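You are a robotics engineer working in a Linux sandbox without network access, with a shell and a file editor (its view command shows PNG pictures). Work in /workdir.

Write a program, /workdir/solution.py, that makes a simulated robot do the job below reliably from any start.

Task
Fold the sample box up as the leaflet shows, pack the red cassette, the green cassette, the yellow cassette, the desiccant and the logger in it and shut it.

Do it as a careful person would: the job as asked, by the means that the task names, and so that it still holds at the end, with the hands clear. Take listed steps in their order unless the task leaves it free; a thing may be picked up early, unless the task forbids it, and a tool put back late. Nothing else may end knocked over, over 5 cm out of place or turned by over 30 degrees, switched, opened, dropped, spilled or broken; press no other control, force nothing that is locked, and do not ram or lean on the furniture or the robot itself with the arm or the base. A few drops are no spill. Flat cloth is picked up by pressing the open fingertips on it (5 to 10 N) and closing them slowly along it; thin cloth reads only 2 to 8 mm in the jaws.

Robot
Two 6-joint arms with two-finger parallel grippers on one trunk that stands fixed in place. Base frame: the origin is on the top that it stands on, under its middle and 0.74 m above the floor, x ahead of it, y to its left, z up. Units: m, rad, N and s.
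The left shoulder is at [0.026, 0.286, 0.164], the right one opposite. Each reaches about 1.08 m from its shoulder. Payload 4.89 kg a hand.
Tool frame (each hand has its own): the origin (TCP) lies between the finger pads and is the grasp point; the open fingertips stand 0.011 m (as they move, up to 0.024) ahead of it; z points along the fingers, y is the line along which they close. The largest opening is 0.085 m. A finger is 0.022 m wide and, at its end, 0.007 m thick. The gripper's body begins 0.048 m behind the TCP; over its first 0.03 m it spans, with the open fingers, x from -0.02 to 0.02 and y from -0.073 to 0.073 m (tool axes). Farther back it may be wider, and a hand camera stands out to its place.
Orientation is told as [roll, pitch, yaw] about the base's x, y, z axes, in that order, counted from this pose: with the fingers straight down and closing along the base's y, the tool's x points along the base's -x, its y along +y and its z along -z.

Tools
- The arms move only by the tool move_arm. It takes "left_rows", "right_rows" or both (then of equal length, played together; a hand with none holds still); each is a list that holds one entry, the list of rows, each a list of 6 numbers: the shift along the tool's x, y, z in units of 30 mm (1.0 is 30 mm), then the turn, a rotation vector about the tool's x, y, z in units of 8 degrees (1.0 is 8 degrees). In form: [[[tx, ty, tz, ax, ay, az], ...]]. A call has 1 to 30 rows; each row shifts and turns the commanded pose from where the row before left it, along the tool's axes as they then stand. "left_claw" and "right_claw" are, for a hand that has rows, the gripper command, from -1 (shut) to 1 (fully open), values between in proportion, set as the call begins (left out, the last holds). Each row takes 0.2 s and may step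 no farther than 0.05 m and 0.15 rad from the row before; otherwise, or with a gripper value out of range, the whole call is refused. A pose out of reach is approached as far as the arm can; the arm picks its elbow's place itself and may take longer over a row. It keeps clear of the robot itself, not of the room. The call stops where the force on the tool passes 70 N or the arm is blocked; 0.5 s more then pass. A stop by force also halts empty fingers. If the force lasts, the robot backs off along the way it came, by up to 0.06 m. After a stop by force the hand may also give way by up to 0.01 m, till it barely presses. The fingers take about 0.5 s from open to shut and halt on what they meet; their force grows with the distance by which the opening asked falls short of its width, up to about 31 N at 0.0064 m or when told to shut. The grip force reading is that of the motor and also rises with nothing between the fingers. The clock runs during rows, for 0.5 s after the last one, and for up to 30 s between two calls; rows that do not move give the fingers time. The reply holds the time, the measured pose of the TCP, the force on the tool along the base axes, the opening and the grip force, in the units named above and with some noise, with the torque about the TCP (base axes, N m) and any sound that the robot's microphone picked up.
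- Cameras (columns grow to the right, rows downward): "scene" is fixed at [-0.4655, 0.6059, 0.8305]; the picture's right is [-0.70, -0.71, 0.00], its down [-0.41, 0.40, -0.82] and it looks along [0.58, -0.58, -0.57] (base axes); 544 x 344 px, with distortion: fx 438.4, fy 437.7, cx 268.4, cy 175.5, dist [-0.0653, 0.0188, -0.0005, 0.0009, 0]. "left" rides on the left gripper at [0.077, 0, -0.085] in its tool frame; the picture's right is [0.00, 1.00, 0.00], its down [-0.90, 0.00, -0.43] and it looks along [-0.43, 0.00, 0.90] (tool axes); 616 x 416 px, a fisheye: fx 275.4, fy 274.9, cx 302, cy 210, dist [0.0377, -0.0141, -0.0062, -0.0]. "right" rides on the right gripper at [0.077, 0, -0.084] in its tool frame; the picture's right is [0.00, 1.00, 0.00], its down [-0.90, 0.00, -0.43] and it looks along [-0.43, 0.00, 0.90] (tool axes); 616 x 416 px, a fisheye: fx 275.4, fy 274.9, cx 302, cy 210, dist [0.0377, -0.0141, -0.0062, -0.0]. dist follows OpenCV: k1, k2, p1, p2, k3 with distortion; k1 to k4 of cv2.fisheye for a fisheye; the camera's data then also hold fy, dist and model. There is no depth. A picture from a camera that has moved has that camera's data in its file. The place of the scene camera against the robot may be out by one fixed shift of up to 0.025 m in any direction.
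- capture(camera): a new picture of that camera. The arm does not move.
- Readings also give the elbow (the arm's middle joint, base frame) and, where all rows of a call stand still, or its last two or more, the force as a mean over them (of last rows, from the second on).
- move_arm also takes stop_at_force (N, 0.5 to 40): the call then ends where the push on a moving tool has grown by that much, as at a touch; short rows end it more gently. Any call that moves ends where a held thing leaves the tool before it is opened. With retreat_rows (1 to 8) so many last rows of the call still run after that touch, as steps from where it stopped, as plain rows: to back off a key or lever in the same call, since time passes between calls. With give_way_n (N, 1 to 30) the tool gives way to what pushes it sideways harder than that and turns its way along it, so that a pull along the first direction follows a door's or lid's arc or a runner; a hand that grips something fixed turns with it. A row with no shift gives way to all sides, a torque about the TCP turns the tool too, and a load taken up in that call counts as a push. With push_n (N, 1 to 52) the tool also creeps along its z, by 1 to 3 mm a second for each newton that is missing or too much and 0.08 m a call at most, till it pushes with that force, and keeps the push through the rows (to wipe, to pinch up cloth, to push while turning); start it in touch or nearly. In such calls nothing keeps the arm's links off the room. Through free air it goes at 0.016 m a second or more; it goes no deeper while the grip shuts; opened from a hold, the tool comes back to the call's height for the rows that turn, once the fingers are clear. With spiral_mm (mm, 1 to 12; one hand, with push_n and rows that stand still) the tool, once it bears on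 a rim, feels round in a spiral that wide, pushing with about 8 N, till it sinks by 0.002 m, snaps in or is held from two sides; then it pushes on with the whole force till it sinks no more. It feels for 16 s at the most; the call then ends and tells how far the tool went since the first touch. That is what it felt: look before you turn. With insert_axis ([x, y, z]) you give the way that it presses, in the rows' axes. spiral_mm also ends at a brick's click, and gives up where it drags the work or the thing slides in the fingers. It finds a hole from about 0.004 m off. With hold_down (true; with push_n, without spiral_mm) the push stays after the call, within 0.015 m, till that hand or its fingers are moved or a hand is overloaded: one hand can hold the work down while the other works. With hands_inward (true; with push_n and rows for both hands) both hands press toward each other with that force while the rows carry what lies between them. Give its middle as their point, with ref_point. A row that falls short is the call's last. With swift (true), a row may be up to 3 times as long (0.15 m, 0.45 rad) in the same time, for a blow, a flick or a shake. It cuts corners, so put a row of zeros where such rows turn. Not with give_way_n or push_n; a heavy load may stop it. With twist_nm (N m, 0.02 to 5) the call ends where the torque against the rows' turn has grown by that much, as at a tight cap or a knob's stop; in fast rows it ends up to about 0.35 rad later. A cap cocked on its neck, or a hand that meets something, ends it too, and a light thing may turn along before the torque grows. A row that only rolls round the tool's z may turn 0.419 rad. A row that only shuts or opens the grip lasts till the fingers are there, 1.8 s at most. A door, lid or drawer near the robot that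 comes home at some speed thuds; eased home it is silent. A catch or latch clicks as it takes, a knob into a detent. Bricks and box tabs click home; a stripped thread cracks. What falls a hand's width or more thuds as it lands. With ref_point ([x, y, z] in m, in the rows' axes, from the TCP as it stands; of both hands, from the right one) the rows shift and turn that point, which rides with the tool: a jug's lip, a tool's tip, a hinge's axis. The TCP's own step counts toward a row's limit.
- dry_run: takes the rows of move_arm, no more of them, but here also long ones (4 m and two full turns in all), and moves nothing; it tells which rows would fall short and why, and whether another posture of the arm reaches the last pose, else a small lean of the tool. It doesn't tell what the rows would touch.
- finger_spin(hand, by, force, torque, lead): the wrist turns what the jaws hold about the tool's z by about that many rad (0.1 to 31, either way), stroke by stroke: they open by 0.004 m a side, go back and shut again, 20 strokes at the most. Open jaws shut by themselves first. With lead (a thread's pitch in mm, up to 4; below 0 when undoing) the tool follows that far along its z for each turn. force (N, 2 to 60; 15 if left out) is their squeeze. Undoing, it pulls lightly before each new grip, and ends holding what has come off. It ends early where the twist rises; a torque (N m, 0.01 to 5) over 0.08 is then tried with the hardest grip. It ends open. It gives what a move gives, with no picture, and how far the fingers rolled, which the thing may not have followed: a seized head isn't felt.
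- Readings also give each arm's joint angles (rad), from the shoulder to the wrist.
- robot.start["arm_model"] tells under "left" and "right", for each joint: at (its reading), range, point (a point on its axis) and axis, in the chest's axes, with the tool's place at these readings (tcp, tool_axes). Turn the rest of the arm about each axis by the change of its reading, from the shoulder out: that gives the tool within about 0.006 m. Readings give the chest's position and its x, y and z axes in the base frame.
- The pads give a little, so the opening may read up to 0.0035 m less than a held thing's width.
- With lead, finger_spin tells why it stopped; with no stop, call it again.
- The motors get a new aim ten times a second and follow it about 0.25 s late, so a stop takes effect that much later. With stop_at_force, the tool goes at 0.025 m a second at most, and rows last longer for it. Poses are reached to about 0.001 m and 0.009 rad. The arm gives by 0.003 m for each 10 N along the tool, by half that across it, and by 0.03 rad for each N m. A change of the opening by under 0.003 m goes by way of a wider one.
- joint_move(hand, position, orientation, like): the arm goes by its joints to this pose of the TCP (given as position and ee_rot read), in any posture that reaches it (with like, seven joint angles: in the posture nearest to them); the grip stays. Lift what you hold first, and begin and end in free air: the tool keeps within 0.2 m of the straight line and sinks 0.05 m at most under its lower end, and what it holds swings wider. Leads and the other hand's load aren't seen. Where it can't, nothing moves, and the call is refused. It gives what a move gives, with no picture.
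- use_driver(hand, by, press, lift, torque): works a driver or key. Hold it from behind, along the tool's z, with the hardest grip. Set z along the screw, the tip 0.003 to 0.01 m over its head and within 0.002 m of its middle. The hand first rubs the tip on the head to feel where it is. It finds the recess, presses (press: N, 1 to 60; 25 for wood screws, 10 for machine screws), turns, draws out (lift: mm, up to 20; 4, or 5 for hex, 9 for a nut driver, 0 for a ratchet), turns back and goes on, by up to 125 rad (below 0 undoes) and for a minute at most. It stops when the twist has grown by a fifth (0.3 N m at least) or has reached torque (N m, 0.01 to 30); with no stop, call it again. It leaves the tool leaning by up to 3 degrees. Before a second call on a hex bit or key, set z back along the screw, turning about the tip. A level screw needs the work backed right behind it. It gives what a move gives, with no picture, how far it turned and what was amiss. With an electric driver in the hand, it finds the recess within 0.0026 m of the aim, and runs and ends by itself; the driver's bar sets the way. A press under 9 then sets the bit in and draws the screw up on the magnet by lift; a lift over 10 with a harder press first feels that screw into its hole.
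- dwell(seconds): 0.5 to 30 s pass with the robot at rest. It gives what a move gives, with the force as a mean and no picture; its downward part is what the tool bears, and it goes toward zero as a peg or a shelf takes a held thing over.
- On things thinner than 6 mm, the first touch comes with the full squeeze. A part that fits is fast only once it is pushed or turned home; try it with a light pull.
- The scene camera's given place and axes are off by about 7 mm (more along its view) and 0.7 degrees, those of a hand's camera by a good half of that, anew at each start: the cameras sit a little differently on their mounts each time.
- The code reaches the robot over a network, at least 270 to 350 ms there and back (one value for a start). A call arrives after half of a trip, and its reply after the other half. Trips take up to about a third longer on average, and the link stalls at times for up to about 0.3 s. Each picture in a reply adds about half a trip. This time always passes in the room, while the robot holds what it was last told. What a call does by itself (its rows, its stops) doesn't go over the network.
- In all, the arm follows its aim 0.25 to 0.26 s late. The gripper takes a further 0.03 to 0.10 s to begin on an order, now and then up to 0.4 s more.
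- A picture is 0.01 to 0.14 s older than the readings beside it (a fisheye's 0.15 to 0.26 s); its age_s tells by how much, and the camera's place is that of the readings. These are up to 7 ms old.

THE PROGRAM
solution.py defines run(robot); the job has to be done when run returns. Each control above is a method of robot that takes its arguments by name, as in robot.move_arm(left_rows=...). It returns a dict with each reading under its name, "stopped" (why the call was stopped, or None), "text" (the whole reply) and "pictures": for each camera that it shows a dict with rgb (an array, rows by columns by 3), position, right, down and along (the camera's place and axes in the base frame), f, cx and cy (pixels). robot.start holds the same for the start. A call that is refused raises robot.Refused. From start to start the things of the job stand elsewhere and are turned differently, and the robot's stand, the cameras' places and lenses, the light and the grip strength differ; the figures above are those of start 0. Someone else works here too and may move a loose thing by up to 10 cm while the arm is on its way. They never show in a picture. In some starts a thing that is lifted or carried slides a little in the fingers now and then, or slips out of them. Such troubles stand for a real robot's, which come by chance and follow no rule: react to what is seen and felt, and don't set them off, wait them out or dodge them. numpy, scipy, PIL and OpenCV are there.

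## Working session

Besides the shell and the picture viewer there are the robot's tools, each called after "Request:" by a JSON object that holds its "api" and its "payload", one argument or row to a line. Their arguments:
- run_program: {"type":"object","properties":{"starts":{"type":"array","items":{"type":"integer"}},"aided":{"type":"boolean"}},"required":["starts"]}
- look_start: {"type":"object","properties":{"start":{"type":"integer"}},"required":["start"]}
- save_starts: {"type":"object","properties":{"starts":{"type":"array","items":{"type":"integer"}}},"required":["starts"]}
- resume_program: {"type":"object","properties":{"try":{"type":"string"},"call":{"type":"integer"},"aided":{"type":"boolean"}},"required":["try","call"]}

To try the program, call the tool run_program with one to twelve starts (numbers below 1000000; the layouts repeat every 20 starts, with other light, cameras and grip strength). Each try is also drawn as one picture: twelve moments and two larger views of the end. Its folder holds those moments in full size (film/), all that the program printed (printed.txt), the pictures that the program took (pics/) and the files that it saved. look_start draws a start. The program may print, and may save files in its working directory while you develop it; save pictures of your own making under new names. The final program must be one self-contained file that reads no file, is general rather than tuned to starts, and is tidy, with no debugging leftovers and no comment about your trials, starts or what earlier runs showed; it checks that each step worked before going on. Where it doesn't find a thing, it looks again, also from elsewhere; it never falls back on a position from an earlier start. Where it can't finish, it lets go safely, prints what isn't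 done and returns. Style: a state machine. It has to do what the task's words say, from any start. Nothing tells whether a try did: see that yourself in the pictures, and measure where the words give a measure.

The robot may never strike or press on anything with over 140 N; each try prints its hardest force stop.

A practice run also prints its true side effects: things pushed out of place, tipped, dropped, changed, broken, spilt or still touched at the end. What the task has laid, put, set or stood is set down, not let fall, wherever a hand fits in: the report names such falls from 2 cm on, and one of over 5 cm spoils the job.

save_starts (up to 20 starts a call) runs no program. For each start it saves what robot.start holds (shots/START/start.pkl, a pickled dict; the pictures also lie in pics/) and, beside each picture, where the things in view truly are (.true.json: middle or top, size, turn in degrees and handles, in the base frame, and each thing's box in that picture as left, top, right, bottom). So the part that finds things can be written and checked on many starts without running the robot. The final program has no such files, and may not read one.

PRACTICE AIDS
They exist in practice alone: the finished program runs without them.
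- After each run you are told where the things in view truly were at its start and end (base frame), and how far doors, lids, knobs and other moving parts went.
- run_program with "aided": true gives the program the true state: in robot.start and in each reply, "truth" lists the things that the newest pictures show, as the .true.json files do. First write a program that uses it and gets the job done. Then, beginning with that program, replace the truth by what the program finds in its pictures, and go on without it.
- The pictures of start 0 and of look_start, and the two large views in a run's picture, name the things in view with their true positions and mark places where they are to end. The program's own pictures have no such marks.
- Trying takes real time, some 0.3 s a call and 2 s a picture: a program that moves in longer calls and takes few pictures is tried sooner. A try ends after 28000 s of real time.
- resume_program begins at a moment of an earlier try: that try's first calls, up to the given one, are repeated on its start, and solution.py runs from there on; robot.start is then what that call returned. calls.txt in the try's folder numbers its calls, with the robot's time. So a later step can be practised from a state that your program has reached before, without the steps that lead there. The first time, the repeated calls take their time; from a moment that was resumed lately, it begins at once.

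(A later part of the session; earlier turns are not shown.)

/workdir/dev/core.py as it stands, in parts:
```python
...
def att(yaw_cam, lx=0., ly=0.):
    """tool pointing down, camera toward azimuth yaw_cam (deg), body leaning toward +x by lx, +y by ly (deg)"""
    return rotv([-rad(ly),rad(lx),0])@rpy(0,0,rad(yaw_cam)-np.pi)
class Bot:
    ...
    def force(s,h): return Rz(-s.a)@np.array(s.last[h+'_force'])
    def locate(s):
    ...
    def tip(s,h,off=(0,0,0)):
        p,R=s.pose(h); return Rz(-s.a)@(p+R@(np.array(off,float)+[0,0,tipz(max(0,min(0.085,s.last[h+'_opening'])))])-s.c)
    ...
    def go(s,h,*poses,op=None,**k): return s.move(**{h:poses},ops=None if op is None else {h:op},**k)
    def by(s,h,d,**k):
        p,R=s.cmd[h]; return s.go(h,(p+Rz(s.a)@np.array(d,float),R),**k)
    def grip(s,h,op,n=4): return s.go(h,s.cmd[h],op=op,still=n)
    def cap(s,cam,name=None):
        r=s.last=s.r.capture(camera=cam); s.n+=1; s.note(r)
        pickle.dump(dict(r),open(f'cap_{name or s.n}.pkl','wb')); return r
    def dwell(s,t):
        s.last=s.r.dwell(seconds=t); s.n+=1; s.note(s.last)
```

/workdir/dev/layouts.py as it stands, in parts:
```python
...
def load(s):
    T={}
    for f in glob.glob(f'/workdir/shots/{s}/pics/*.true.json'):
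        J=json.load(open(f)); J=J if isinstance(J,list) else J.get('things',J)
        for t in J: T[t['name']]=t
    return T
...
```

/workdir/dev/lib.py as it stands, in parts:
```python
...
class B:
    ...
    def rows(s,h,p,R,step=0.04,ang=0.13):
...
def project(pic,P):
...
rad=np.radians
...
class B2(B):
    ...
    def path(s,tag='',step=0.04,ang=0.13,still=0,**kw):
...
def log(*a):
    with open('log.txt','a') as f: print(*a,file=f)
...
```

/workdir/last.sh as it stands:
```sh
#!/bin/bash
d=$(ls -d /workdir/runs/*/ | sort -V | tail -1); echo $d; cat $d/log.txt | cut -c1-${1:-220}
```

Request:
{"api": "resume_program", "payload": {
  "try": "015_start11",
  "call": 18,
  "aided": true
}}

```text
start 11: the program ran to its end; ended at 146 s after 85 calls; force stops 0; side effects: none; picture: runs/019_start11/film.png
truly, at the start (base frame, m): sample box middle [0.149, -0.244, 0.002], turned -163.0 degrees; red cassette middle [0.44, 0.359, 0.016], turned -123.0 degrees; sample box inside top [0.149, -0.246, 0.003], turned -163.0 degrees; green cassette middle [0.416, 0.028, 0.016], turned -44.0 degrees; yellow cassette middle [0.335, 0.054, 0.016], turned -41.0 degrees; desiccant middle [0.335, 0.224, 0.015], turned 68.0 degrees; logger middle [0.575, 0.084, 0.01], turned 126.0 degrees; leaflet middle [0.48, -0.339, 0.133], turned -89.0 degrees; salt pot middle [0.459, 0.115, 0.03], turned -79.0 degrees; weighing dish middle [0.579, 0.275, 0.012], turned -95.0 degrees; spare beaker middle [0.518, -0.005, 0.048], turned -93.0 degrees; sample box left back ear middle [0.283, -0.32, 0.002], turned to 0.0 degrees (shut 90.0, open 0.0); sample box left side middle [0.251, -0.213, 0.002], turned to 0.0 degrees (shut 90.0, open 0.0); sample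 box left lid wing middle [0.306, -0.428, 0.002], turned to 0.0 degrees (shut 90.0, open 0.0); sample box left front ear middle [0.218, -0.106, 0.002], turned to -0.0 degrees (shut 90.0, open 0.0); sample box back wall middle [0.182, -0.351, 0.002], turned to -0.0 degrees (shut 90.0, open 0.0)
truly, at the end (base frame, m): sample box middle [0.147, -0.188, 0.002], turned -180.0 degrees; red cassette middle [0.44, 0.359, 0.016], turned -123.0 degrees; sample box inside top [0.147, -0.189, 0.003], turned -180.0 degrees; green cassette middle [0.416, 0.028, 0.016], turned -44.0 degrees; yellow cassette middle [0.335, 0.054, 0.016], turned -41.0 degrees; desiccant middle [0.335, 0.224, 0.015], turned 68.0 degrees; logger middle [0.575, 0.084, 0.01], turned 126.0 degrees; sample box front wall middle [0.146, -0.076, 0.002], turned to 0.0 degrees (shut 90.0, open 0.0); sample box wall top middle [0.146, -0.047, 0.002], turned to 0.3 degrees (shut 90.0, open 0.0); sample box inner wall middle [0.146, -0.02, 0.002], turned to 0.5 degrees (shut 90.0, open 0.0); sample box left front ear middle [0.253, -0.075, 0.002], turned to 0.1 degrees (shut 90.0, open 0.0); sample box left side middle [0.254, -0.187, 0.002], turned to 0.1 degrees (shut 90.0, open 0.0); sample box right front ear middle [0.04, -0.076, 0.002], turned to 0.1 degrees (shut 90.0, open 0.0); sample box right side middle [0.04, -0.188, 0.002], turned to 0.1 degrees (shut 90.0, open 0.0); sample box back wall middle [0.147, -0.299, 0.002], turned to -0.0 degrees (shut 90.0, open 0.0); sample box left back ear middle [0.254, -0.298, 0.002], turned to 0.0 degrees (shut 90.0, open 0.0)
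truly, parts that move: sample box left back ear turns from 90 (shut) to 0 (open) degrees: 0 at the start, 0 to 0 on the way, 0 at the end; sample box left side turns from 90 (shut) to 0 (open) degrees: 0 at the start, 0 to 0.1 on the way, 0.1 at the end; sample box left lid wing turns from 90 (shut) to 0 (open) degrees: 0 at the start, 0 to 0 on the way, 0 at the end; sample box left front ear turns from 90 (shut) to 0 (open) degrees: -0 at the start, -0 to 0.1 on the way, 0.1 at the end; sample box back wall turns from 90 (shut) to 0 (open) degrees: -0 at the start, -0 to -0 on the way, -0 at the end; sample box front wall turns from 90 (shut) to 0 (open) degrees: -0 at the start, -0.1 to -0 on the way, 0 at the end; sample box wall top turns from 90 (shut) to 0 (open) degrees: 1.2 at the start, -0.1 to 1.2 on the way, 0.3 at the end; sample box inner wall turns from 90 (shut) to 0 (open) degrees: -0 at the start, -0 to 0.5 on the way, 0.5 at the end
```

```bash
cd /workdir; ./last.sh
```

```text
/workdir/runs/019_start11/
#5 0.08 0 0.06 l -0.9 59.8 2.5 F 0.1 3.8 11.4 op81.9  | B(133,-179,3) WT=1
#9 0.08 0 0.075 l 0.8 75.0 2.7 F -0.4 3.7 12.4 op82.1  | B(133,-180,3) WT=1
#13 0.08 0 0.08 l -0.0 80.4 2.9 F 0.9 2.1 12.3 op82.3  | B(133,-180,3) WT=1
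#17 0.08 0 0.085 l 0.3 84.4 2.5 F 0.1 3.6 13.1 op81.9  | B(132,-180,3) WT=1
#21 0.08 0 0.09 l 0.8 89.6 2.6 F -0.4 4.4 15.1 op82.4  | B(132,-180,3) WT=1
#26 0.08 25 0.06 l 0.4 59.6 2.3 F -1.0 2.8 15.9 op82.2  | B(132,-180,3) WT=1
#30 0.08 25 0.072 l 0.4 72.2 2.5 F -0.3 -1.6 13.0 op81.5  | B(132,-180,3) WT=1
#34 0.08 25 0.076 l 0.1 75.8 2.6 F -1.1 1.4 13.5 op82.2  | B(133,-179,3) WT=1
#38 0.08 25 0.078 l -0.3 77.4 2.3 F 0.6 1.1 13.4 op81.9  | B(133,-180,3) WT=1
#42 0.08 25 0.08 l -0.4 79.6 1.3 F -1.0 -0.8 9.1 op81.1  | B(133,-180,3) WT=1
#46 0.08 25 0.082 l 0.5 82.7 2.4 F -0.2 2.0 13.6 op81.8  | B(133,-180,3) WT=1
#50 0.08 25 0.084 l -0.2 84.1 2.0 F -2.1 1.7 15.0 op81.6  | B(133,-180,3) WT=1
#54 0.08 25 0.087 l 0.4 87.3 2.5 F -1.2 0.8 11.3 op81.8  | B(133,-181,3) WT=1
#58 0.08 25 0.09 l -0.6 89.4 2.4 F -1.2 2.4 14.0 op81.8  | B(133,-181,3) WT=1
#62 0.08 25 0.137 l 0.6 137.0 2.4 F -1.5 -2.2 11.4 op81.6  | B(133,-180,3) 
#66 0.08 25 0.14 l 0.7 140.5 2.4 F -0.8 1.0 12.3 op82.0  | B(133,-180,3) 
#70 0.08 25 0.143 l 0.2 142.4 2.2 F -0.5 1.3 12.0 op81.4  | B(133,-180,3) 
#75 0 0 0.06 l 44.5 59.8 2.3 F -2.1 3.8 15.8 op0.0  | B(146,-187,0) 
#78 0 0 0.076 l 44.4 76.0 2.4 F -3.7 2.9 13.4 op0.0  | B(147,-187,0) 
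#81 0 0 0.08 l 44.3 79.6 2.3 F -2.2 0.5 14.5 op0.0  | B(147,-188,0) 
#84 0 0 0.084 l 43.6 84.1 2.4 F -0.9 4.6 15.7 op0.0  | B(147,-188,0) 
```

```bash
cd /workdir; cat > dev/steps.py <<'E'
from core import *
CAM={'left':90,'right':-90}; SG={'left':1,'right':-1}
OTHER={'left':'right','right':'left'}
def hold(b,h,X,Y,lx=0,ly=None,depth=0.012,z0=0.09):
    R=att(CAM[h],lx,SG[h]*14 if ly is None else ly)
    b.go(h,b.at(h,[X,Y,z0],R,op=0),op=0)
    b.go(h,b.at(h,[X,Y,0.012],R))
    b.go(h,b.at(h,[X,Y,0.005-depth],R),step=0.004,still=2); b.rep(h,'hold')
def unhold(b,h,z=0.09):
    b.by(h,[0,0,0.02],step=0.01); b.by(h,[0,0,z-b.tip(h)[2]])
def slide(b,h,P,R,goals,step=0.012):
    poses=[]
    for x,y,a1 in goals:
        c0,a0=b.c.copy(),b.a
        for t in np.linspace(0,1,5)[1:]:
            b.c=c0+(np.array([x,y,0])-c0)*t; b.a=a0+(a1-a0)*t; poses.append(b.at(h,P,R))
    b.go(h,*poses,step=step,still=1); b.rep(h,'slid')
def drag(b,h,P,R,*goals,op=0.085,depth=0.006):
    b.go(h,b.at(h,[*P,0.09],R,op=op),op=op)
    b.go(h,b.at(h,[*P,0.012],R))
    z=0.003-depth
    b.go(h,b.at(h,[*P,z],R),step=0.005,still=2)
    slide(b,h,[*P,z],R,goals)
    b.go(h,b.at(h,[*P,0.012],R),step=0.01); b.go(h,b.at(h,[*P,0.09],R)); b.locate()
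def carry(b,h,P,R,*goals,z=0.028,op=0.045):
    b.go(h,b.at(h,[*P,0.09],R,op=0),op=op); b.go(h,b.at(h,[*P,z],R,op=0))
    b.grip(h,0); b.rep(h,'pinch')
    slide(b,h,[*P,z],R,goals,0.02)
    b.grip(h,op,3); b.go(h,b.at(h,[*P,0.09],R,op=0)); b.locate(); b.rep(h,'let go')
def edge(b,h,H,d,L,R,half,N,top=35):
    H=np.array([*H,0.]); d=np.array([*d,0.]); off=R.T@(-d*half)
    at=lambda u,Z:b.at(h,H+d*u+[0,0,Z],R,off)
    rep=lambda t:b.rep(h,t,off)
    b.go(h,at(L+0.007,0.09),op=0); b.go(h,at(L+0.007,0.006))
    b.go(h,at(L+0.007,-0.002),step=0.002,still=1)
    q=L-N/3000
    for i in range(4):
        b.go(h,at(q,-0.002),step=0.003,still=2); rep('edge'); F=b.force(h)@d
        if F>N-1.5: break
        q-=(N-F)/3000
    b.go(h,*[at(q*np.cos(rad(t)),q*np.sin(rad(t))) for t in range(0,top+1,5)],step=0.01,still=0); rep('arc')
    return at,rep
def panel(b,h,H,d,L,over,R,half=0.007,N=15,wait=0,r=None):
    """H hinge point (X,Y), d outward direction"""
    at,rep=edge(b,h,H,d,L,R,half,N)
    r=r or L-0.011
    arc=lambda t:(r*np.cos(rad(t))+0.0015*np.sin(rad(t)),0.0015+r*np.sin(rad(t))-0.0015*np.cos(rad(t)))
    pts=[arc(t) for t in np.linspace(45,over,int((over-45)/10)+2)]
    b.go(h,*[at(*p) for p in pts],step=0.01,still=2); rep('over')
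    if wait: b.dwell(wait)
    b.go(h,*[at(*arc(t)) for t in np.linspace(over,100,4)],at(0.015,r+0.005),at(0.02,0.09),step=0.015); rep('done')
def ear(b,h,sx,sy,over=170,z=0.018,r=0.042,R=None):
    R=att(CAM[h]) if R is None else R
    def at(t,n=0.011,Z=z):
        e=np.array([-sx*np.sin(rad(t)),sy*np.cos(rad(t)),0]); m=np.array([sx*np.cos(rad(t)),sy*np.sin(rad(t)),0])
        return b.at(h,np.array([sx*0.0815,sy*0.0835,Z])+r*e+n*m,R)
    b.go(h,at(0,0.035,0.09),op=0); b.go(h,at(0,0.035)); 
    b.go(h,*[at(t) for t in np.linspace(0,over,15)],step=0.012,still=5); b.rep(h,'ear')
    b.go(h,*[at(t) for t in np.linspace(over,80,5)],at(80,0.015,0.09),step=0.02); b.rep(h,'eardone')
E
cat > solution.py <<'E'
import sys; sys.path.insert(0,'/workdir/dev')
from steps import *
def run(robot):
    b=Bot(robot); b.locate()
    b.go('right',(np.array([0.36,-0.35,0.38]),att(-120)))
    b.go('left',(np.array([0.3,0.0,0.25]),att(110)))
    b.go('left',(np.array([0.17,-0.1,0.2]),att(90))); b.cap('left'); b.locate()
    drag(b,'left',(0,0.111),att(90),(0.10,-0.17,0))
    hold(b,'left',-0.035,0.055,lx=-8)
    b.locate()
    b.go('right',(np.array([0.3,-0.2,0.33]),att(-90)),op=0)
    b.go('right',(np.array([0.25,-0.15,0.15]),att(-90))); b.cap('right')
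    panel(b,'right',(0.0815,0.04),(1,0),0.05,134,att(-90),wait=5)
    unhold(b,'left'); b.go('left',(np.array([0.15,0.05,0.2]),att(90))); b.locate()
    carry(b,'right',(0.0815,0.03),att(-90),(0.16,-0.18,0))
    b.go('right',(np.array([0.27,-0.24,0.22]),att(-90)))
    hold(b,'left',0.03,0.055,lx=8); b.locate()
    b.go('right',b.at('right',[0,0,0.2],att(-90)),b.at('right',[-0.13,0.04,0.15],att(-90))); b.cap('right')
    panel(b,'right',(-0.0815,0.04),(-1,0),0.05,134,att(-90),wait=5)
    b.go('right',b.at('right',[-0.06,0.02,0.2],att(-90)),(np.array([0.24,-0.22,0.22]),att(-90)))
    unhold(b,'left'); b.go('left',(np.array([0.2,0.15,0.2]),att(90))); b.cap('right'); b.locate()
    carry(b,'right',(0.0815,0.03),att(-90),(0.165,-0.02,0))
    b.go('right',(np.array([0.2,-0.18,0.2]),att(-90))); b.cap('right'); b.locate()
    hold(b,'left',0,0.05,depth=0.008); b.locate()
    ear(b,'right',1,-1); ear(b,'right',-1,-1)
    unhold(b,'left'); b.go('left',(np.array([0.2,0.15,0.2]),att(90))); b.cap('left'); b.locate()
    hold(b,'right',0,-0.045)
    ear(b,'left',1,1); ear(b,'left',-1,1); b.cap('scene')
E
```

```text
(no output)
```

Request:
{"api": "run_program", "payload": {
  "starts": [11],
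  "aided": true
}}

```text
start 11: the program crashed; ended at 21 s after 13 calls; force stops 0; side effects: none; picture: runs/020_start11/film.png
truly, at the start (base frame, m): sample box middle [0.149, -0.244, 0.002], turned -163.0 degrees; red cassette middle [0.44, 0.359, 0.016], turned -123.0 degrees; sample box inside top [0.149, -0.246, 0.003], turned -163.0 degrees; green cassette middle [0.416, 0.028, 0.016], turned -44.0 degrees; yellow cassette middle [0.335, 0.054, 0.016], turned -41.0 degrees; desiccant middle [0.335, 0.224, 0.015], turned 68.0 degrees; logger middle [0.575, 0.084, 0.01], turned 126.0 degrees; leaflet middle [0.48, -0.339, 0.133], turned -89.0 degrees; salt pot middle [0.459, 0.115, 0.03], turned -79.0 degrees; weighing dish middle [0.579, 0.275, 0.012], turned -95.0 degrees; spare beaker middle [0.518, -0.005, 0.048], turned -93.0 degrees; sample box left back ear middle [0.283, -0.32, 0.002], turned to 0.0 degrees (shut 90.0, open 0.0); sample box left side middle [0.251, -0.213, 0.002], turned to 0.0 degrees (shut 90.0, open 0.0); sample box left lid wing middle [0.306, -0.428, 0.002], turned to 0.0 degrees (shut 90.0, open 0.0); sample box left front ear middle [0.218, -0.106, 0.002], turned to -0.0 degrees (shut 90.0, open 0.0); sample box back wall middle [0.182, -0.351, 0.002], turned to -0.0 degrees (shut 90.0, open 0.0)
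truly, at the end (base frame, m): sample box middle [0.112, -0.178, 0.002], turned -174.0 degrees; red cassette middle [0.44, 0.359, 0.016], turned -123.0 degrees; sample box inside top [0.113, -0.18, 0.003], turned -174.0 degrees; green cassette middle [0.416, 0.028, 0.016], turned -44.0 degrees; yellow cassette middle [0.335, 0.054, 0.016], turned -41.0 degrees; logger middle [0.575, 0.084, 0.01], turned 126.0 degrees; sample box front wall middle [0.1, -0.067, 0.002], turned to -0.0 degrees (shut 90.0, open 0.0); sample box right front ear middle [-0.006, -0.078, 0.002], turned to 0.1 degrees (shut 90.0, open 0.0); sample box wall top middle [0.097, -0.039, 0.002], turned to 1.3 degrees (shut 90.0, open 0.0); sample box right side middle [0.006, -0.19, 0.002], turned to 0.0 degrees (shut 90.0, open 0.0); sample box inner wall middle [0.093, -0.011, 0.002], turned to -0.0 degrees (shut 90.0, open 0.0); sample box left front ear middle [0.206, -0.054, 0.002], turned to 0.1 degrees (shut 90.0, open 0.0); sample box left side middle [0.218, -0.166, 0.002], turned to 0.0 degrees (shut 90.0, open 0.0); sample box back wall middle [0.125, -0.289, 0.002], turned to -0.0 degrees (shut 90.0, open 0.0); sample box right back ear middle [0.019, -0.301, 0.002], turned to 0.0 degrees (shut 90.0, open 0.0); sample box left back ear middle [0.231, -0.277, 0.002], turned to 0.0 degrees (shut 90.0, open 0.0)
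truly, parts that move: sample box left back ear turns from 90 (shut) to 0 (open) degrees: 0 at the start, 0 to 0 on the way, 0 at the end; sample box left side turns from 90 (shut) to 0 (open) degrees: 0 at the start, 0 to 0 on the way, 0 at the end; sample box left lid wing turns from 90 (shut) to 0 (open) degrees: 0 at the start, 0 to 0 on the way, 0 at the end; sample box left front ear turns from 90 (shut) to 0 (open) degrees: -0 at the start, -0 to 0.1 on the way, 0.1 at the end; sample box back wall turns from 90 (shut) to 0 (open) degrees: -0 at the start, -0 to -0 on the way, -0 at the end; sample box lid turns from 90 (shut) to 0 (open) degrees: 0 at the start, 0 to 0 on the way, 0 at the end; sample box inner wall turns from 90 (shut) to 0 (open) degrees: 0 at the start, 0 to 0 on the way, -0 at the end; sample box wall top turns from 90 (shut) to 0 (open) degrees: -0 at the start, -0 to 1.3 on the way, 1.3 at the end
Traceback (most recent call last):
  File "solution.py", line 9, in run
    hold(b,'left',-0.035,0.055,lx=-8)
    ~~~~^^^^^^^^^^^^^^^^^^^^^^^^^^^^^
  File "/workdir/dev/steps.py", line 7, in hold
    b.go(h,b.at(h,[X,Y,0.012],R))
    ~~~~^^^^^^^^^^^^^^^^^^^^^^^^^
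  File "/workdir/dev/core.py", line 74, in go
    def go(s,h,*poses,op=None,**k): return s.move(**{h:poses},ops=None if op is None else {h:op},**k)
                                           ~~~~~~^^^^^^^^^^^^^^^^^^^^^^^^^^^^^^^^^^^^^^^^^^^^^^^^^^^^
  File "/workdir/dev/core.py", line 67, in move
    if 'out of reach' in r['text'] and s.strict: s.rep(h,'!!'); raise RuntimeError('reach')
                                                                ^^^^^^^^^^^^^^^^^^^^^^^^^^^
RuntimeError: reach
```

```bash
cd /workdir; ./last.sh
```

```text
/workdir/runs/020_start11/
#8 slid l 0.8 108.9 0.2 F 1.9 -2.9 7.6 op87.6  | B(113,-179,6) WT=1
#13 !! l -35.5 54.7 60.0 F -0.4 0.2 -0.6 op0.0 left hand REACH: row 1 (row 1: the arm would meet the robot's body; short by 0.01 m and 0.0 rad) | B(112,-178,6) WT=1
```

```bash
cd /workdir; cat >> dev/core.py <<'E'
    def can(s,h,*poses):
        p0,Ra=s.cmd[h]; rows=[]
        for p,R in poses:
            rows.append([float(v) for v in np.r_[Ra.T@(p-p0)/0.03,Rot.from_matrix(Ra.T@R).as_rotvec()/rad(8)]]); p0,Ra=p,R
        r=s.r.dry_run(**{h+'_rows':[rows]}); s.n+=1; s.why=r['text']
        return 'short' not in r['text']
E
python3 - <<'E'
s=open('/workdir/dev/steps.py').read()
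s=s.replace("""    R=att(CAM[h],lx,SG[h]*14 if ly is None else ly)
""","""    for da in (0,15,30,45):
        R=att(CAM[h]-SG[h]*da,lx,SG[h]*14 if ly is None else ly)
        if b.can(h,b.at(h,[X,Y,z0],R,op=0),b.at(h,[X,Y,-0.007],R,op=0)): break
    log('hold az',da)
""")
open('/workdir/dev/steps.py','w').write(s)
E
```

```text
(no output)
```

Request:
{"api": "run_program", "payload": {
  "starts": [11],
  "aided": true
}}

```text
start 11: the program crashed; ended at 23 s after 17 calls; force stops 0; side effects: none; picture: runs/021_start11/film.png
truly, at the start (base frame, m): sample box middle [0.149, -0.244, 0.002], turned -163.0 degrees; red cassette middle [0.44, 0.359, 0.016], turned -123.0 degrees; sample box inside top [0.149, -0.246, 0.003], turned -163.0 degrees; green cassette middle [0.416, 0.028, 0.016], turned -44.0 degrees; yellow cassette middle [0.335, 0.054, 0.016], turned -41.0 degrees; desiccant middle [0.335, 0.224, 0.015], turned 68.0 degrees; logger middle [0.575, 0.084, 0.01], turned 126.0 degrees; leaflet middle [0.48, -0.339, 0.133], turned -89.0 degrees; salt pot middle [0.459, 0.115, 0.03], turned -79.0 degrees; weighing dish middle [0.579, 0.275, 0.012], turned -95.0 degrees; spare beaker middle [0.518, -0.005, 0.048], turned -93.0 degrees; sample box left back ear middle [0.283, -0.32, 0.002], turned to 0.0 degrees (shut 90.0, open 0.0); sample box left side middle [0.251, -0.213, 0.002], turned to 0.0 degrees (shut 90.0, open 0.0); sample box left lid wing middle [0.306, -0.428, 0.002], turned to 0.0 degrees (shut 90.0, open 0.0); sample box left front ear middle [0.218, -0.106, 0.002], turned to -0.0 degrees (shut 90.0, open 0.0); sample box back wall middle [0.182, -0.351, 0.002], turned to -0.0 degrees (shut 90.0, open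 0.0)
truly, at the end (base frame, m): sample box middle [0.114, -0.179, 0.002], turned -174.0 degrees; red cassette middle [0.44, 0.359, 0.016], turned -123.0 degrees; sample box inside top [0.114, -0.181, 0.003], turned -174.0 degrees; green cassette middle [0.416, 0.028, 0.016], turned -44.0 degrees; yellow cassette middle [0.335, 0.054, 0.016], turned -41.0 degrees; logger middle [0.575, 0.084, 0.01], turned 126.0 degrees; sample box front wall middle [0.102, -0.068, 0.002], turned to -0.0 degrees (shut 90.0, open 0.0); sample box right front ear middle [-0.004, -0.079, 0.002], turned to 0.1 degrees (shut 90.0, open 0.0); sample box wall top middle [0.098, -0.04, 0.002], turned to 1.3 degrees (shut 90.0, open 0.0); sample box right side middle [0.008, -0.191, 0.002], turned to 0.0 degrees (shut 90.0, open 0.0); sample box inner wall middle [0.095, -0.012, 0.002], turned to -0.0 degrees (shut 90.0, open 0.0); sample box left front ear middle [0.207, -0.056, 0.002], turned to 0.1 degrees (shut 90.0, open 0.0); sample box left side middle [0.22, -0.168, 0.002], turned to 0.0 degrees (shut 90.0, open 0.0); sample box back wall middle [0.126, -0.29, 0.002], turned to -0.0 degrees (shut 90.0, open 0.0); sample box right back ear middle [0.02, -0.301, 0.002], turned to -0.0 degrees (shut 90.0, open 0.0); sample box left back ear middle [0.231, -0.278, 0.002], turned to 0.0 degrees (shut 90.0, open 0.0)
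truly, parts that move: sample box left back ear turns from 90 (shut) to 0 (open) degrees: 0 at the start, 0 to 0 on the way, 0 at the end; sample box left side turns from 90 (shut) to 0 (open) degrees: 0 at the start, 0 to 0 on the way, 0 at the end; sample box left lid wing turns from 90 (shut) to 0 (open) degrees: 0 at the start, 0 to 0 on the way, 0 at the end; sample box left front ear turns from 90 (shut) to 0 (open) degrees: -0 at the start, -0 to 0.1 on the way, 0.1 at the end; sample box back wall turns from 90 (shut) to 0 (open) degrees: -0 at the start, -0 to -0 on the way, -0 at the end; sample box lid turns from 90 (shut) to 0 (open) degrees: 0 at the start, 0 to 0 on the way, 0 at the end; sample box inner wall turns from 90 (shut) to 0 (open) degrees: 0 at the start, 0 to 0 on the way, -0 at the end; sample box wall top turns from 90 (shut) to 0 (open) degrees: -0 at the start, -0 to 1.4 on the way, 1.3 at the end
Traceback (most recent call last):
  File "solution.py", line 9, in run
    hold(b,'left',-0.035,0.055,lx=-8)
    ~~~~^^^^^^^^^^^^^^^^^^^^^^^^^^^^^
  File "/workdir/dev/steps.py", line 10, in hold
    b.go(h,b.at(h,[X,Y,0.012],R))
    ~~~~^^^^^^^^^^^^^^^^^^^^^^^^^
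  File "/workdir/dev/core.py", line 74, in go
    def go(s,h,*poses,op=None,**k): return s.move(**{h:poses},ops=None if op is None else {h:op},**k)
                                           ~~~~~~^^^^^^^^^^^^^^^^^^^^^^^^^^^^^^^^^^^^^^^^^^^^^^^^^^^^
  File "/workdir/dev/core.py", line 67, in move
    if 'out of reach' in r['text'] and s.strict: s.rep(h,'!!'); raise RuntimeError('reach')
                                                                ^^^^^^^^^^^^^^^^^^^^^^^^^^^
RuntimeError: reach
```

```bash
cd /workdir; ./last.sh
```

```text
/workdir/runs/021_start11/
#8 slid l 0.9 108.7 -0.1 F 2.4 -3.7 9.3 op87.6  | B(114,-180,6) WT=1
hold az 45
#17 !! l -35.4 54.2 57.0 F 0.5 0.3 -0.3 op0.0 left hand REACH: row 1 (row 1: the arm would meet the robot's body; short by 0.008 m and 0.0 rad) | B(114,-179,6) WT=1
```

```bash
cd /workdir; python3 - <<'E'
s=open('/workdir/dev/steps.py').read()
a=s.index("    for da in (0,15"); e=s.index("    b.go(h,b.at(h,[X,Y,z0],R,op=0),op=0)")
s=s[:a]+"    R=att(CAM[h],lx,SG[h]*14 if ly is None else ly)\n"+s[e:]
s=s.replace("H=np.array([*H,0.]); d=np.array([*d,0.]); off=R.T@(-d*half)\n    at=lambda u,Z:b.at(h,H+d*u+[0,0,Z],R,off)",
"H=np.array([*H,0.]); d=np.array([*d,0.]); off=R.T@(-d*half)+[0.011*np.sign(-R[2,0])*(abs(R[2,0])>0.01),0,0]\n    at=lambda u,Z:b.at(h,H+d*u+[0,0,Z],R,off)")
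open('/workdir/dev/steps.py','w').write(s)
E
cat > solution.py <<'E'
import sys; sys.path.insert(0,'/workdir/dev')
from steps import *
def run(robot):
    b=Bot(robot); b.locate()
    b.go('right',(np.array([0.36,-0.35,0.38]),att(-120)))
    b.go('left',(np.array([0.3,0.0,0.25]),att(110)))
    b.go('left',(np.array([0.17,-0.1,0.2]),att(90))); b.cap('left'); b.locate()
    drag(b,'left',(0,0.111),att(90),(0.10,-0.15,0))
    b.go('left',(np.array([0.27,0.05,0.2]),att(90)),op=0)
    b.go('right',(np.array([0.28,-0.22,0.33]),att(-90)),(np.array([0.15,-0.13,0.2]),att(-90)),op=0)
    hold(b,'right',-0.035,0.035,lx=-6,ly=-5); b.cap('right'); b.locate()
    panel(b,'left',(0.0815,0.06),(1,0),0.05,134,att(90,0,12),wait=5)
    unhold(b,'right',0.12); b.locate()
    carry(b,'left',(0.0815,0.05),att(90),(0.16,-0.18,0))
    b.go('right',b.at('right',[-0.14,0.04,0.12],att(-90))); b.cap('right'); b.locate()
    hold(b,'left',0.03,0.055,lx=8); b.locate()
    panel(b,'right',(-0.0815,0.04),(-1,0),0.05,134,att(-90),wait=5)
    unhold(b,'left'); b.go('right',b.at('right',[-0.1,0.04,0.2],att(-90))); b.cap('left'); b.locate()
    carry(b,'left',(0.0815,0.05),att(90),(0.165,-0.02,0))
    b.go('right',(np.array([0.2,-0.18,0.2]),att(-90))); b.cap('right'); b.locate()
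    hold(b,'left',0,0.05,depth=0.008); b.locate()
    ear(b,'right',1,-1); ear(b,'right',-1,-1)
    unhold(b,'left'); b.go('left',(np.array([0.2,0.15,0.2]),att(90))); b.cap('left'); b.locate()
    hold(b,'right',0,-0.045)
    ear(b,'left',1,1); ear(b,'left',-1,1); b.cap('scene')
E
```

```text
(no output)
```

Request:
{"api": "run_program", "payload": {
  "starts": [11],
  "aided": true
}}

```text
start 11: the program crashed; ended at 15 s after 8 calls; force stops 0; side effects: sample box front is still touched; picture: runs/022_start11/film.png
truly, at the start (base frame, m): sample box middle [0.149, -0.244, 0.002], turned -163.0 degrees; red cassette middle [0.44, 0.359, 0.016], turned -123.0 degrees; sample box inside top [0.149, -0.246, 0.003], turned -163.0 degrees; green cassette middle [0.416, 0.028, 0.016], turned -44.0 degrees; yellow cassette middle [0.335, 0.054, 0.016], turned -41.0 degrees; desiccant middle [0.335, 0.224, 0.015], turned 68.0 degrees; logger middle [0.575, 0.084, 0.01], turned 126.0 degrees; leaflet middle [0.48, -0.339, 0.133], turned -89.0 degrees; salt pot middle [0.459, 0.115, 0.03], turned -79.0 degrees; weighing dish middle [0.579, 0.275, 0.012], turned -95.0 degrees; spare beaker middle [0.518, -0.005, 0.048], turned -93.0 degrees; sample box left back ear middle [0.283, -0.32, 0.002], turned to 0.0 degrees (shut 90.0, open 0.0); sample box left side middle [0.251, -0.213, 0.002], turned to 0.0 degrees (shut 90.0, open 0.0); sample box left lid wing middle [0.306, -0.428, 0.002], turned to 0.0 degrees (shut 90.0, open 0.0); sample box left front ear middle [0.218, -0.106, 0.002], turned to -0.0 degrees (shut 90.0, open 0.0); sample box back wall middle [0.182, -0.351, 0.002], turned to -0.0 degrees (shut 90.0, open 0.0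)
truly, at the end (base frame, m): sample box middle [0.117, -0.173, 0.002], turned -173.0 degrees; red cassette middle [0.44, 0.359, 0.016], turned -123.0 degrees; sample box inside top [0.117, -0.174, 0.003], turned -173.0 degrees; green cassette middle [0.416, 0.028, 0.016], turned -44.0 degrees; yellow cassette middle [0.335, 0.054, 0.016], turned -41.0 degrees; logger middle [0.575, 0.084, 0.01], turned 126.0 degrees; sample box front wall middle [0.102, -0.062, 0.002], turned to -0.0 degrees (shut 90.0, open 0.0); sample box wall top middle [0.099, -0.034, 0.002], turned to 1.3 degrees (shut 90.0, open 0.0); sample box inner wall middle [0.095, -0.006, 0.002], turned to -0.0 degrees (shut 90.0, open 0.0); sample box left front ear middle [0.208, -0.048, 0.002], turned to 0.1 degrees (shut 90.0, open 0.0); sample box right front ear middle [-0.003, -0.075, 0.002], turned to 0.1 degrees (shut 90.0, open 0.0); sample box left side middle [0.222, -0.159, 0.002], turned to 0.0 degrees (shut 90.0, open 0.0); sample box right side middle [0.011, -0.186, 0.002], turned to 0.0 degrees (shut 90.0, open 0.0); sample box back wall middle [0.131, -0.284, 0.002], turned to -0.0 degrees (shut 90.0, open 0.0); sample box left back ear middle [0.237, -0.269, 0.002], turned to 0.0 degrees (shut 90.0, open 0.0); sample box right back ear middle [0.025, -0.297, 0.002], turned to 0.0 degrees (shut 90.0, open 0.0)
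truly, parts that move: sample box left back ear turns from 90 (shut) to 0 (open) degrees: 0 at the start, 0 to 0 on the way, 0 at the end; sample box left side turns from 90 (shut) to 0 (open) degrees: 0 at the start, 0 to 0 on the way, 0 at the end; sample box left lid wing turns from 90 (shut) to 0 (open) degrees: 0 at the start, 0 to 0 on the way, 0 at the end; sample box left front ear turns from 90 (shut) to 0 (open) degrees: -0 at the start, -0 to 0.1 on the way, 0.1 at the end; sample box back wall turns from 90 (shut) to 0 (open) degrees: -0 at the start, -0 to -0 on the way, -0 at the end; sample box lid turns from 90 (shut) to 0 (open) degrees: 0 at the start, 0 to 0 on the way, 0 at the end; sample box inner wall turns from 90 (shut) to 0 (open) degrees: 0 at the start, 0 to 0 on the way, -0 at the end; sample box wall top turns from 90 (shut) to 0 (open) degrees: -0 at the start, -0 to 1.3 on the way, 1.3 at the end
Traceback (most recent call last):
  File "solution.py", line 8, in run
    drag(b,'left',(0,0.111),att(90),(0.10,-0.15,0))
    ~~~~^^^^^^^^^^^^^^^^^^^^^^^^^^^^^^^^^^^^^^^^^^^
  File "/workdir/dev/steps.py", line 23, in drag
    slide(b,h,[*P,z],R,goals)
    ~~~~~^^^^^^^^^^^^^^^^^^^^
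  File "/workdir/dev/steps.py", line 17, in slide
    b.go(h,*poses,step=step,still=1); b.rep(h,'slid')
    ~~~~^^^^^^^^^^^^^^^^^^^^^^^^^^^^
  File "/workdir/dev/core.py", line 74, in go
    def go(s,h,*poses,op=None,**k): return s.move(**{h:poses},ops=None if op is None else {h:op},**k)
                                           ~~~~~~^^^^^^^^^^^^^^^^^^^^^^^^^^^^^^^^^^^^^^^^^^^^^^^^^^^^
  File "/workdir/dev/core.py", line 67, in move
    if 'out of reach' in r['text'] and s.strict: s.rep(h,'!!'); raise RuntimeError('reach')
                                                                ^^^^^^^^^^^^^^^^^^^^^^^^^^^
RuntimeError: reach
```

```bash
cd /workdir; ./last.sh
```

```text
/workdir/runs/022_start11/
#8 !! l 3.2 93.7 0.1 F 1.2 -3.1 7.3 op87.6 left hand REACH: row 11 (row 11: the arm would meet the robot's body; short by 0.008 m and 0.017 rad) | B(117,-173,7) WT=1
```

```bash
cd /workdir; python3 - <<'E'
import sys,pickle; sys.path.insert(0,'dev')
from lib import *
ims=[]
for s in (0,2,3,5,9,13):
    r=pickle.load(open(f'shots/{s}/start.pkl','rb')); p=r['pictures']['scene']; im=p['rgb'].copy()
    for z in np.arange(0,0.9,0.1):
        u=project(p,[0,0,z])[0]
        if abs(u).max()<2000: cv2.circle(im,(int(u[0]),int(u[1])),2,(255,0,0),-1)
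    ims.append(cv2.resize(im,(544,344))); print(s,np.round(p['position'],2))
Image.fromarray(np.vstack([np.hstack(ims[:3]),np.hstack(ims[3:])])).save('v/a.png')
print(r['arm_model'] if 'arm_model' in r else r.keys())
E
```

```text
0 [-0.47  0.61  0.83]
2 [-0.08  0.    0.81]
3 [-1.07  1.64  0.8 ]
5 [-0.09  0.01  0.81]
9 [-0.08 -0.04  0.82]
13 [0.16 0.74 0.35]
{'left': {'at': [0.00576, -0.14783, 0.0, 1.86925, 1.72142, 1.57062, 0.00576], 'range': [[-2.96706, 2.96706], [-1.65806, 1.95477], [0.0, 0.0], [0.03491, 2.86234], [-1.15192, 4.76475], [-2.96706, 2.96706], [-3.05433, 3.05433]], 'point': [[0.06, 0.42, 0.0], [0.0592, 0.282, 0.0], [0.0592, 0.282, 0.0], [-0.0027, 0.4134, 0.4204], [0.3849, 0.4111, 0.3616], [0.3842, 0.2841, 0.3616], [0.4842, 0.2835, 0.2616]], 'axis': [[0.0, 0.0, -1.0], [0.0058, 1.0, 0.0], [0.0, 0.0, 0.0], [0.0058, 1.0, 0.0], [-0.0058, -1.0, 0.0], [1.0, -0.0058, 0.0], [0.0, 0.0001, 1.0]], 'slides': [False, False, False, False, False, False, False], 'tcp': [0.4842, 0.2835, 0.1195], 'tool_axes': [[-1.0, 0.0, 0.0], [0.0, 1.0, -0.0001], [0.0, -0.0001, -1.0]]}, 'right': {'at': [0.26651, 0.10769, 0.0, 1.58511, 1.69297, 1.5708, 0.26651], 'range': [[-2.96706, 2.96706], [-1.65806, 1.95477], [0.0, 0.0], [0.03491, 2.86234], [-1.15192, 4.76475], [-2.96706, 2.96706], [-3.05433, 3.05433]], 'point': [[0.06, -0.42, 0.0], [0.0237, -0.2869, 0.0], [0.0237, -0.2869, 0.0], [0.1022, -0.4012, 0.4226], [0.4776, -0.2988, 0.3748], [0.4441, -0.1762, 0.3748], [0.5406, -0.1499, 0.2748]], 'axis': [[0.0, 0.0, 1.0], [-0.2633, 0.9647, 0.0], [0.0, 0.0, 0.0], [-0.2633, 0.9647, 0.0], [0.2633, -0.9647, 0.0], [-0.9647, -0.2633, -0.0001], [0.0, 0.0001, -1.0]], 'slides': [False, False, False, False, False, False, False], 'tcp': [0.5406, -0.1499, 0.1328], 'tool_axes': [[-1.0, 0.0001, 0.0], [0.0001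, 1.0, 0.0001], [0.0, 0.0001, -1.0]]}}
```

View /workdir/v/a.png

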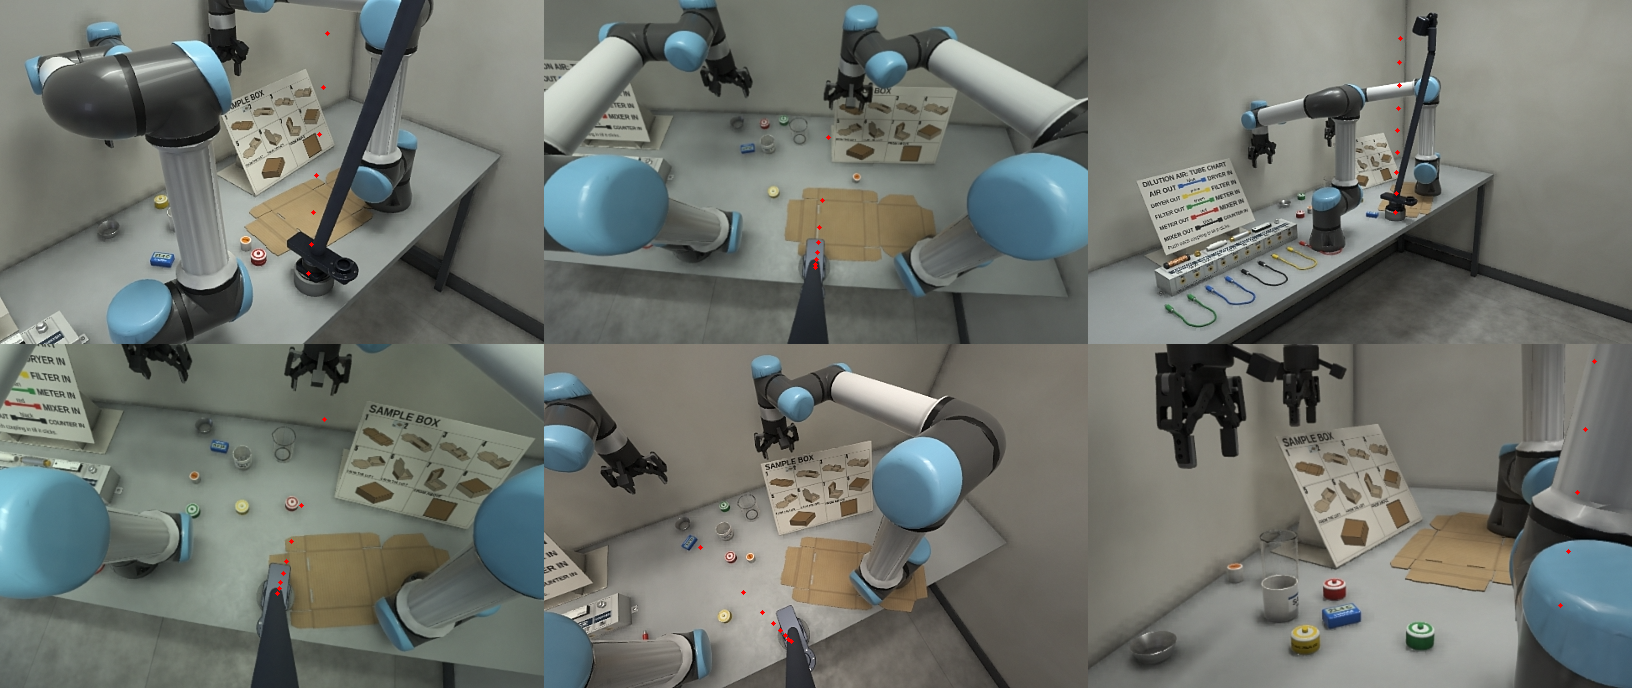

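```bash
cd /workdir; cat > solution.py <<'E'
import sys,re; sys.path.insert(0,'/workdir/dev')
from steps import *
def run(robot):
    b=Bot(robot); b.c=np.zeros(3); b.a=0.
    b.go('right',(np.array([0.4,-0.35,0.38]),att(-120)),op=0)
    b.go('left',(np.array([0.25,0.1,0.25]),att(90)),op=0)
    h='left'
    for az,ly in ((90,0),(45,0),(0,0),(90,14)):
      for z in (0,0.06,0.12,0.2):
        out=[]
        for y in (-0.16,-0.12,-0.08,-0.04,0,0.04,0.08,0.12):
            R=att(az,0,ly)
            ok=b.can(h,b.at(h,[0.24,y,z],R),b.at(h,[-0.04,y,z],R))
            m=re.search(r'row (\d+): ([^;]*); short by ([\d.]+)',b.why)
            out.append('   ok  ' if ok else (f"{(-0.04+float(m[3]))*1000:4.0f}{'b' if 'body' in m[2] else 'a' if 'other' in m[2] else 'j'}{m[1]} " if m else b.why))
        log(az,ly,z,*out)
    log(b.why)
E
```

```text
(no output)
```

Request:
{"api": "run_program", "payload": {
  "starts": [11],
  "aided": true
}}

```text
start 11: the program ran to its end; ended at 43 s after 130 calls; force stops 0; side effects: none; picture: runs/023_start11/film.png
truly, at the start (base frame, m): sample box middle [0.149, -0.244, 0.002], turned -163.0 degrees; red cassette middle [0.44, 0.359, 0.016], turned -123.0 degrees; sample box inside top [0.149, -0.246, 0.003], turned -163.0 degrees; green cassette middle [0.416, 0.028, 0.016], turned -44.0 degrees; yellow cassette middle [0.335, 0.054, 0.016], turned -41.0 degrees; desiccant middle [0.335, 0.224, 0.015], turned 68.0 degrees; logger middle [0.575, 0.084, 0.01], turned 126.0 degrees; leaflet middle [0.48, -0.339, 0.133], turned -89.0 degrees; salt pot middle [0.459, 0.115, 0.03], turned -79.0 degrees; weighing dish middle [0.579, 0.275, 0.012], turned -95.0 degrees; spare beaker middle [0.518,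 -0.005, 0.048], turned -93.0 degrees; sample box left back ear middle [0.283, -0.32, 0.002], turned to 0.0 degrees (shut 90.0, open 0.0); sample box left side middle [0.251, -0.213, 0.002], turned to 0.0 degrees (shut 90.0, open 0.0); sample box left lid wing middle [0.306, -0.428, 0.002], turned to 0.0 degrees (shut 90.0, open 0.0); sample box left front ear middle [0.218, -0.106, 0.002], turned to -0.0 degrees (shut 90.0, open 0.0); sample box back wall middle [0.182, -0.351, 0.002], turned to -0.0 degrees (shut 90.0, open 0.0)
truly, at the end (base frame, m): sample box middle [0.149, -0.244, 0.002], turned -163.0 degrees; red cassette middle [0.44, 0.359, 0.016], turned -123.0 degrees; sample box inside top [0.149, -0.246, 0.003], turned -163.0 degrees; green cassette middle [0.416, 0.028, 0.016], turned -44.0 degrees; yellow cassette middle [0.335, 0.054, 0.016], turned -41.0 degrees; desiccant middle [0.335, 0.224, 0.015], turned 68.0 degrees; logger middle [0.575, 0.084, 0.01], turned 126.0 degrees; leaflet middle [0.48, -0.339, 0.133], turned -89.0 degrees; salt pot middle [0.459, 0.115, 0.03], turned -79.0 degrees; sample box left front ear middle [0.218, -0.106, 0.002], turned to -0.0 degrees (shut 90.0, open 0.0); sample box inner wall middle [0.1, -0.083, 0.002], turned to 0.0 degrees (shut 90.0, open 0.0); sample box wall top middle [0.108, -0.11, 0.002], turned to -0.0 degrees (shut 90.0, open 0.0); spare beaker middle [0.518, -0.005, 0.048], turned -93.0 degrees; sample box front wall middle [0.116, -0.137, 0.002], turned to -0.0 degrees (shut 90.0, open 0.0); sample box left back ear middle [0.283, -0.32, 0.002], turned to 0.0 degrees (shut 90.0, open 0.0); sample box left lid wing middle [0.306, -0.428, 0.002], turned to 0.0 degrees (shut 90.0, open 0.0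)
truly, parts that move: sample box left back ear turns from 90 (shut) to 0 (open) degrees: 0 at the start, 0 to 0 on the way, 0 at the end; sample box left side turns from 90 (shut) to 0 (open) degrees: 0 at the start, 0 to 0 on the way, 0 at the end; sample box left lid wing turns from 90 (shut) to 0 (open) degrees: 0 at the start, 0 to 0 on the way, 0 at the end; sample box left front ear turns from 90 (shut) to 0 (open) degrees: -0 at the start, -0 to -0 on the way, -0 at the end; sample box back wall turns from 90 (shut) to 0 (open) degrees: -0 at the start, -0 to -0 on the way, -0 at the end; sample box lid turns from 90 (shut) to 0 (open) degrees: 0 at the start, 0 to 0 on the way, 0 at the end; sample box inner wall turns from 90 (shut) to 0 (open) degrees: 0 at the start, 0 to 0 on the way, 0 at the end; sample box wall top turns from 90 (shut) to 0 (open) degrees: -0 at the start, -0 to -0 on the way, -0 at the end
```

```bash
cd /workdir; ./last.sh 400
```

```text
/workdir/runs/023_start11/
90 0 0  139a2    46b2    39b2    81b2    96b2    78b2     ok      ok  
90 0 0.06  141a2    27b2    21b2    24b2    71b2    23b2     ok      ok  
90 0 0.12  131a2     8b2     4b2     5b2    56b2     5b2     ok      ok  
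90 0 0.2   39a2   -15a2   -18b2   -14b2    37b2   -13b2     ok      ok  
45 0 0  136a2    46b2    52b2    85b2    82b2    61b2    10b2     ok  
45 0 0.06  142a2    27b2    21b2    59b2    47b2    47b2     ok      ok  
45 0 0.12  135a2     8b2     4b2    45b2    30b2    33b2     ok      ok  
45 0 0.2   39a2   -15a2   -19b2    26b2    11b2    14b2     ok      ok  
0 0 0   94a2    46b2    43b2    65b2    71b2    65b2    40b2     ok  
0 0 0.06  152a2    28b2    22b2    29b2    58b2    29b2     ok      ok  
0 0 0.12  141a2     9b2     5b2    14b2    44b2    14b2     ok      ok  
0 0 0.2   38a2   -15b2   -19b2    -3b2    25b2    -4b2     ok      ok  
90 14 0   54b2    46b2    40b2    94b2    94b2    65b2     ok    171b2 
90 14 0.06   35b2    23b2    14b2    71b2    68b2    20b2     ok      ok  
90 14 0.12   17b2     5b2     1b2    55b2    54b2    -3b2     ok      ok  
90 14 0.2   -8b2   -14b2   -20b2    35b2    37b2   -21b2     ok      ok  
every row is in reach
```

```bash
cd /workdir; cp runs/022_start11/solution.py solution.py; sed -i "s/drag(b,'left',(0,0.111),att(90),(0.10,-0.15,0))/drag(b,'left',(0.04,0.111),att(90),(0.105,-0.16,0))/" solution.py
```

```text
(no output)
```

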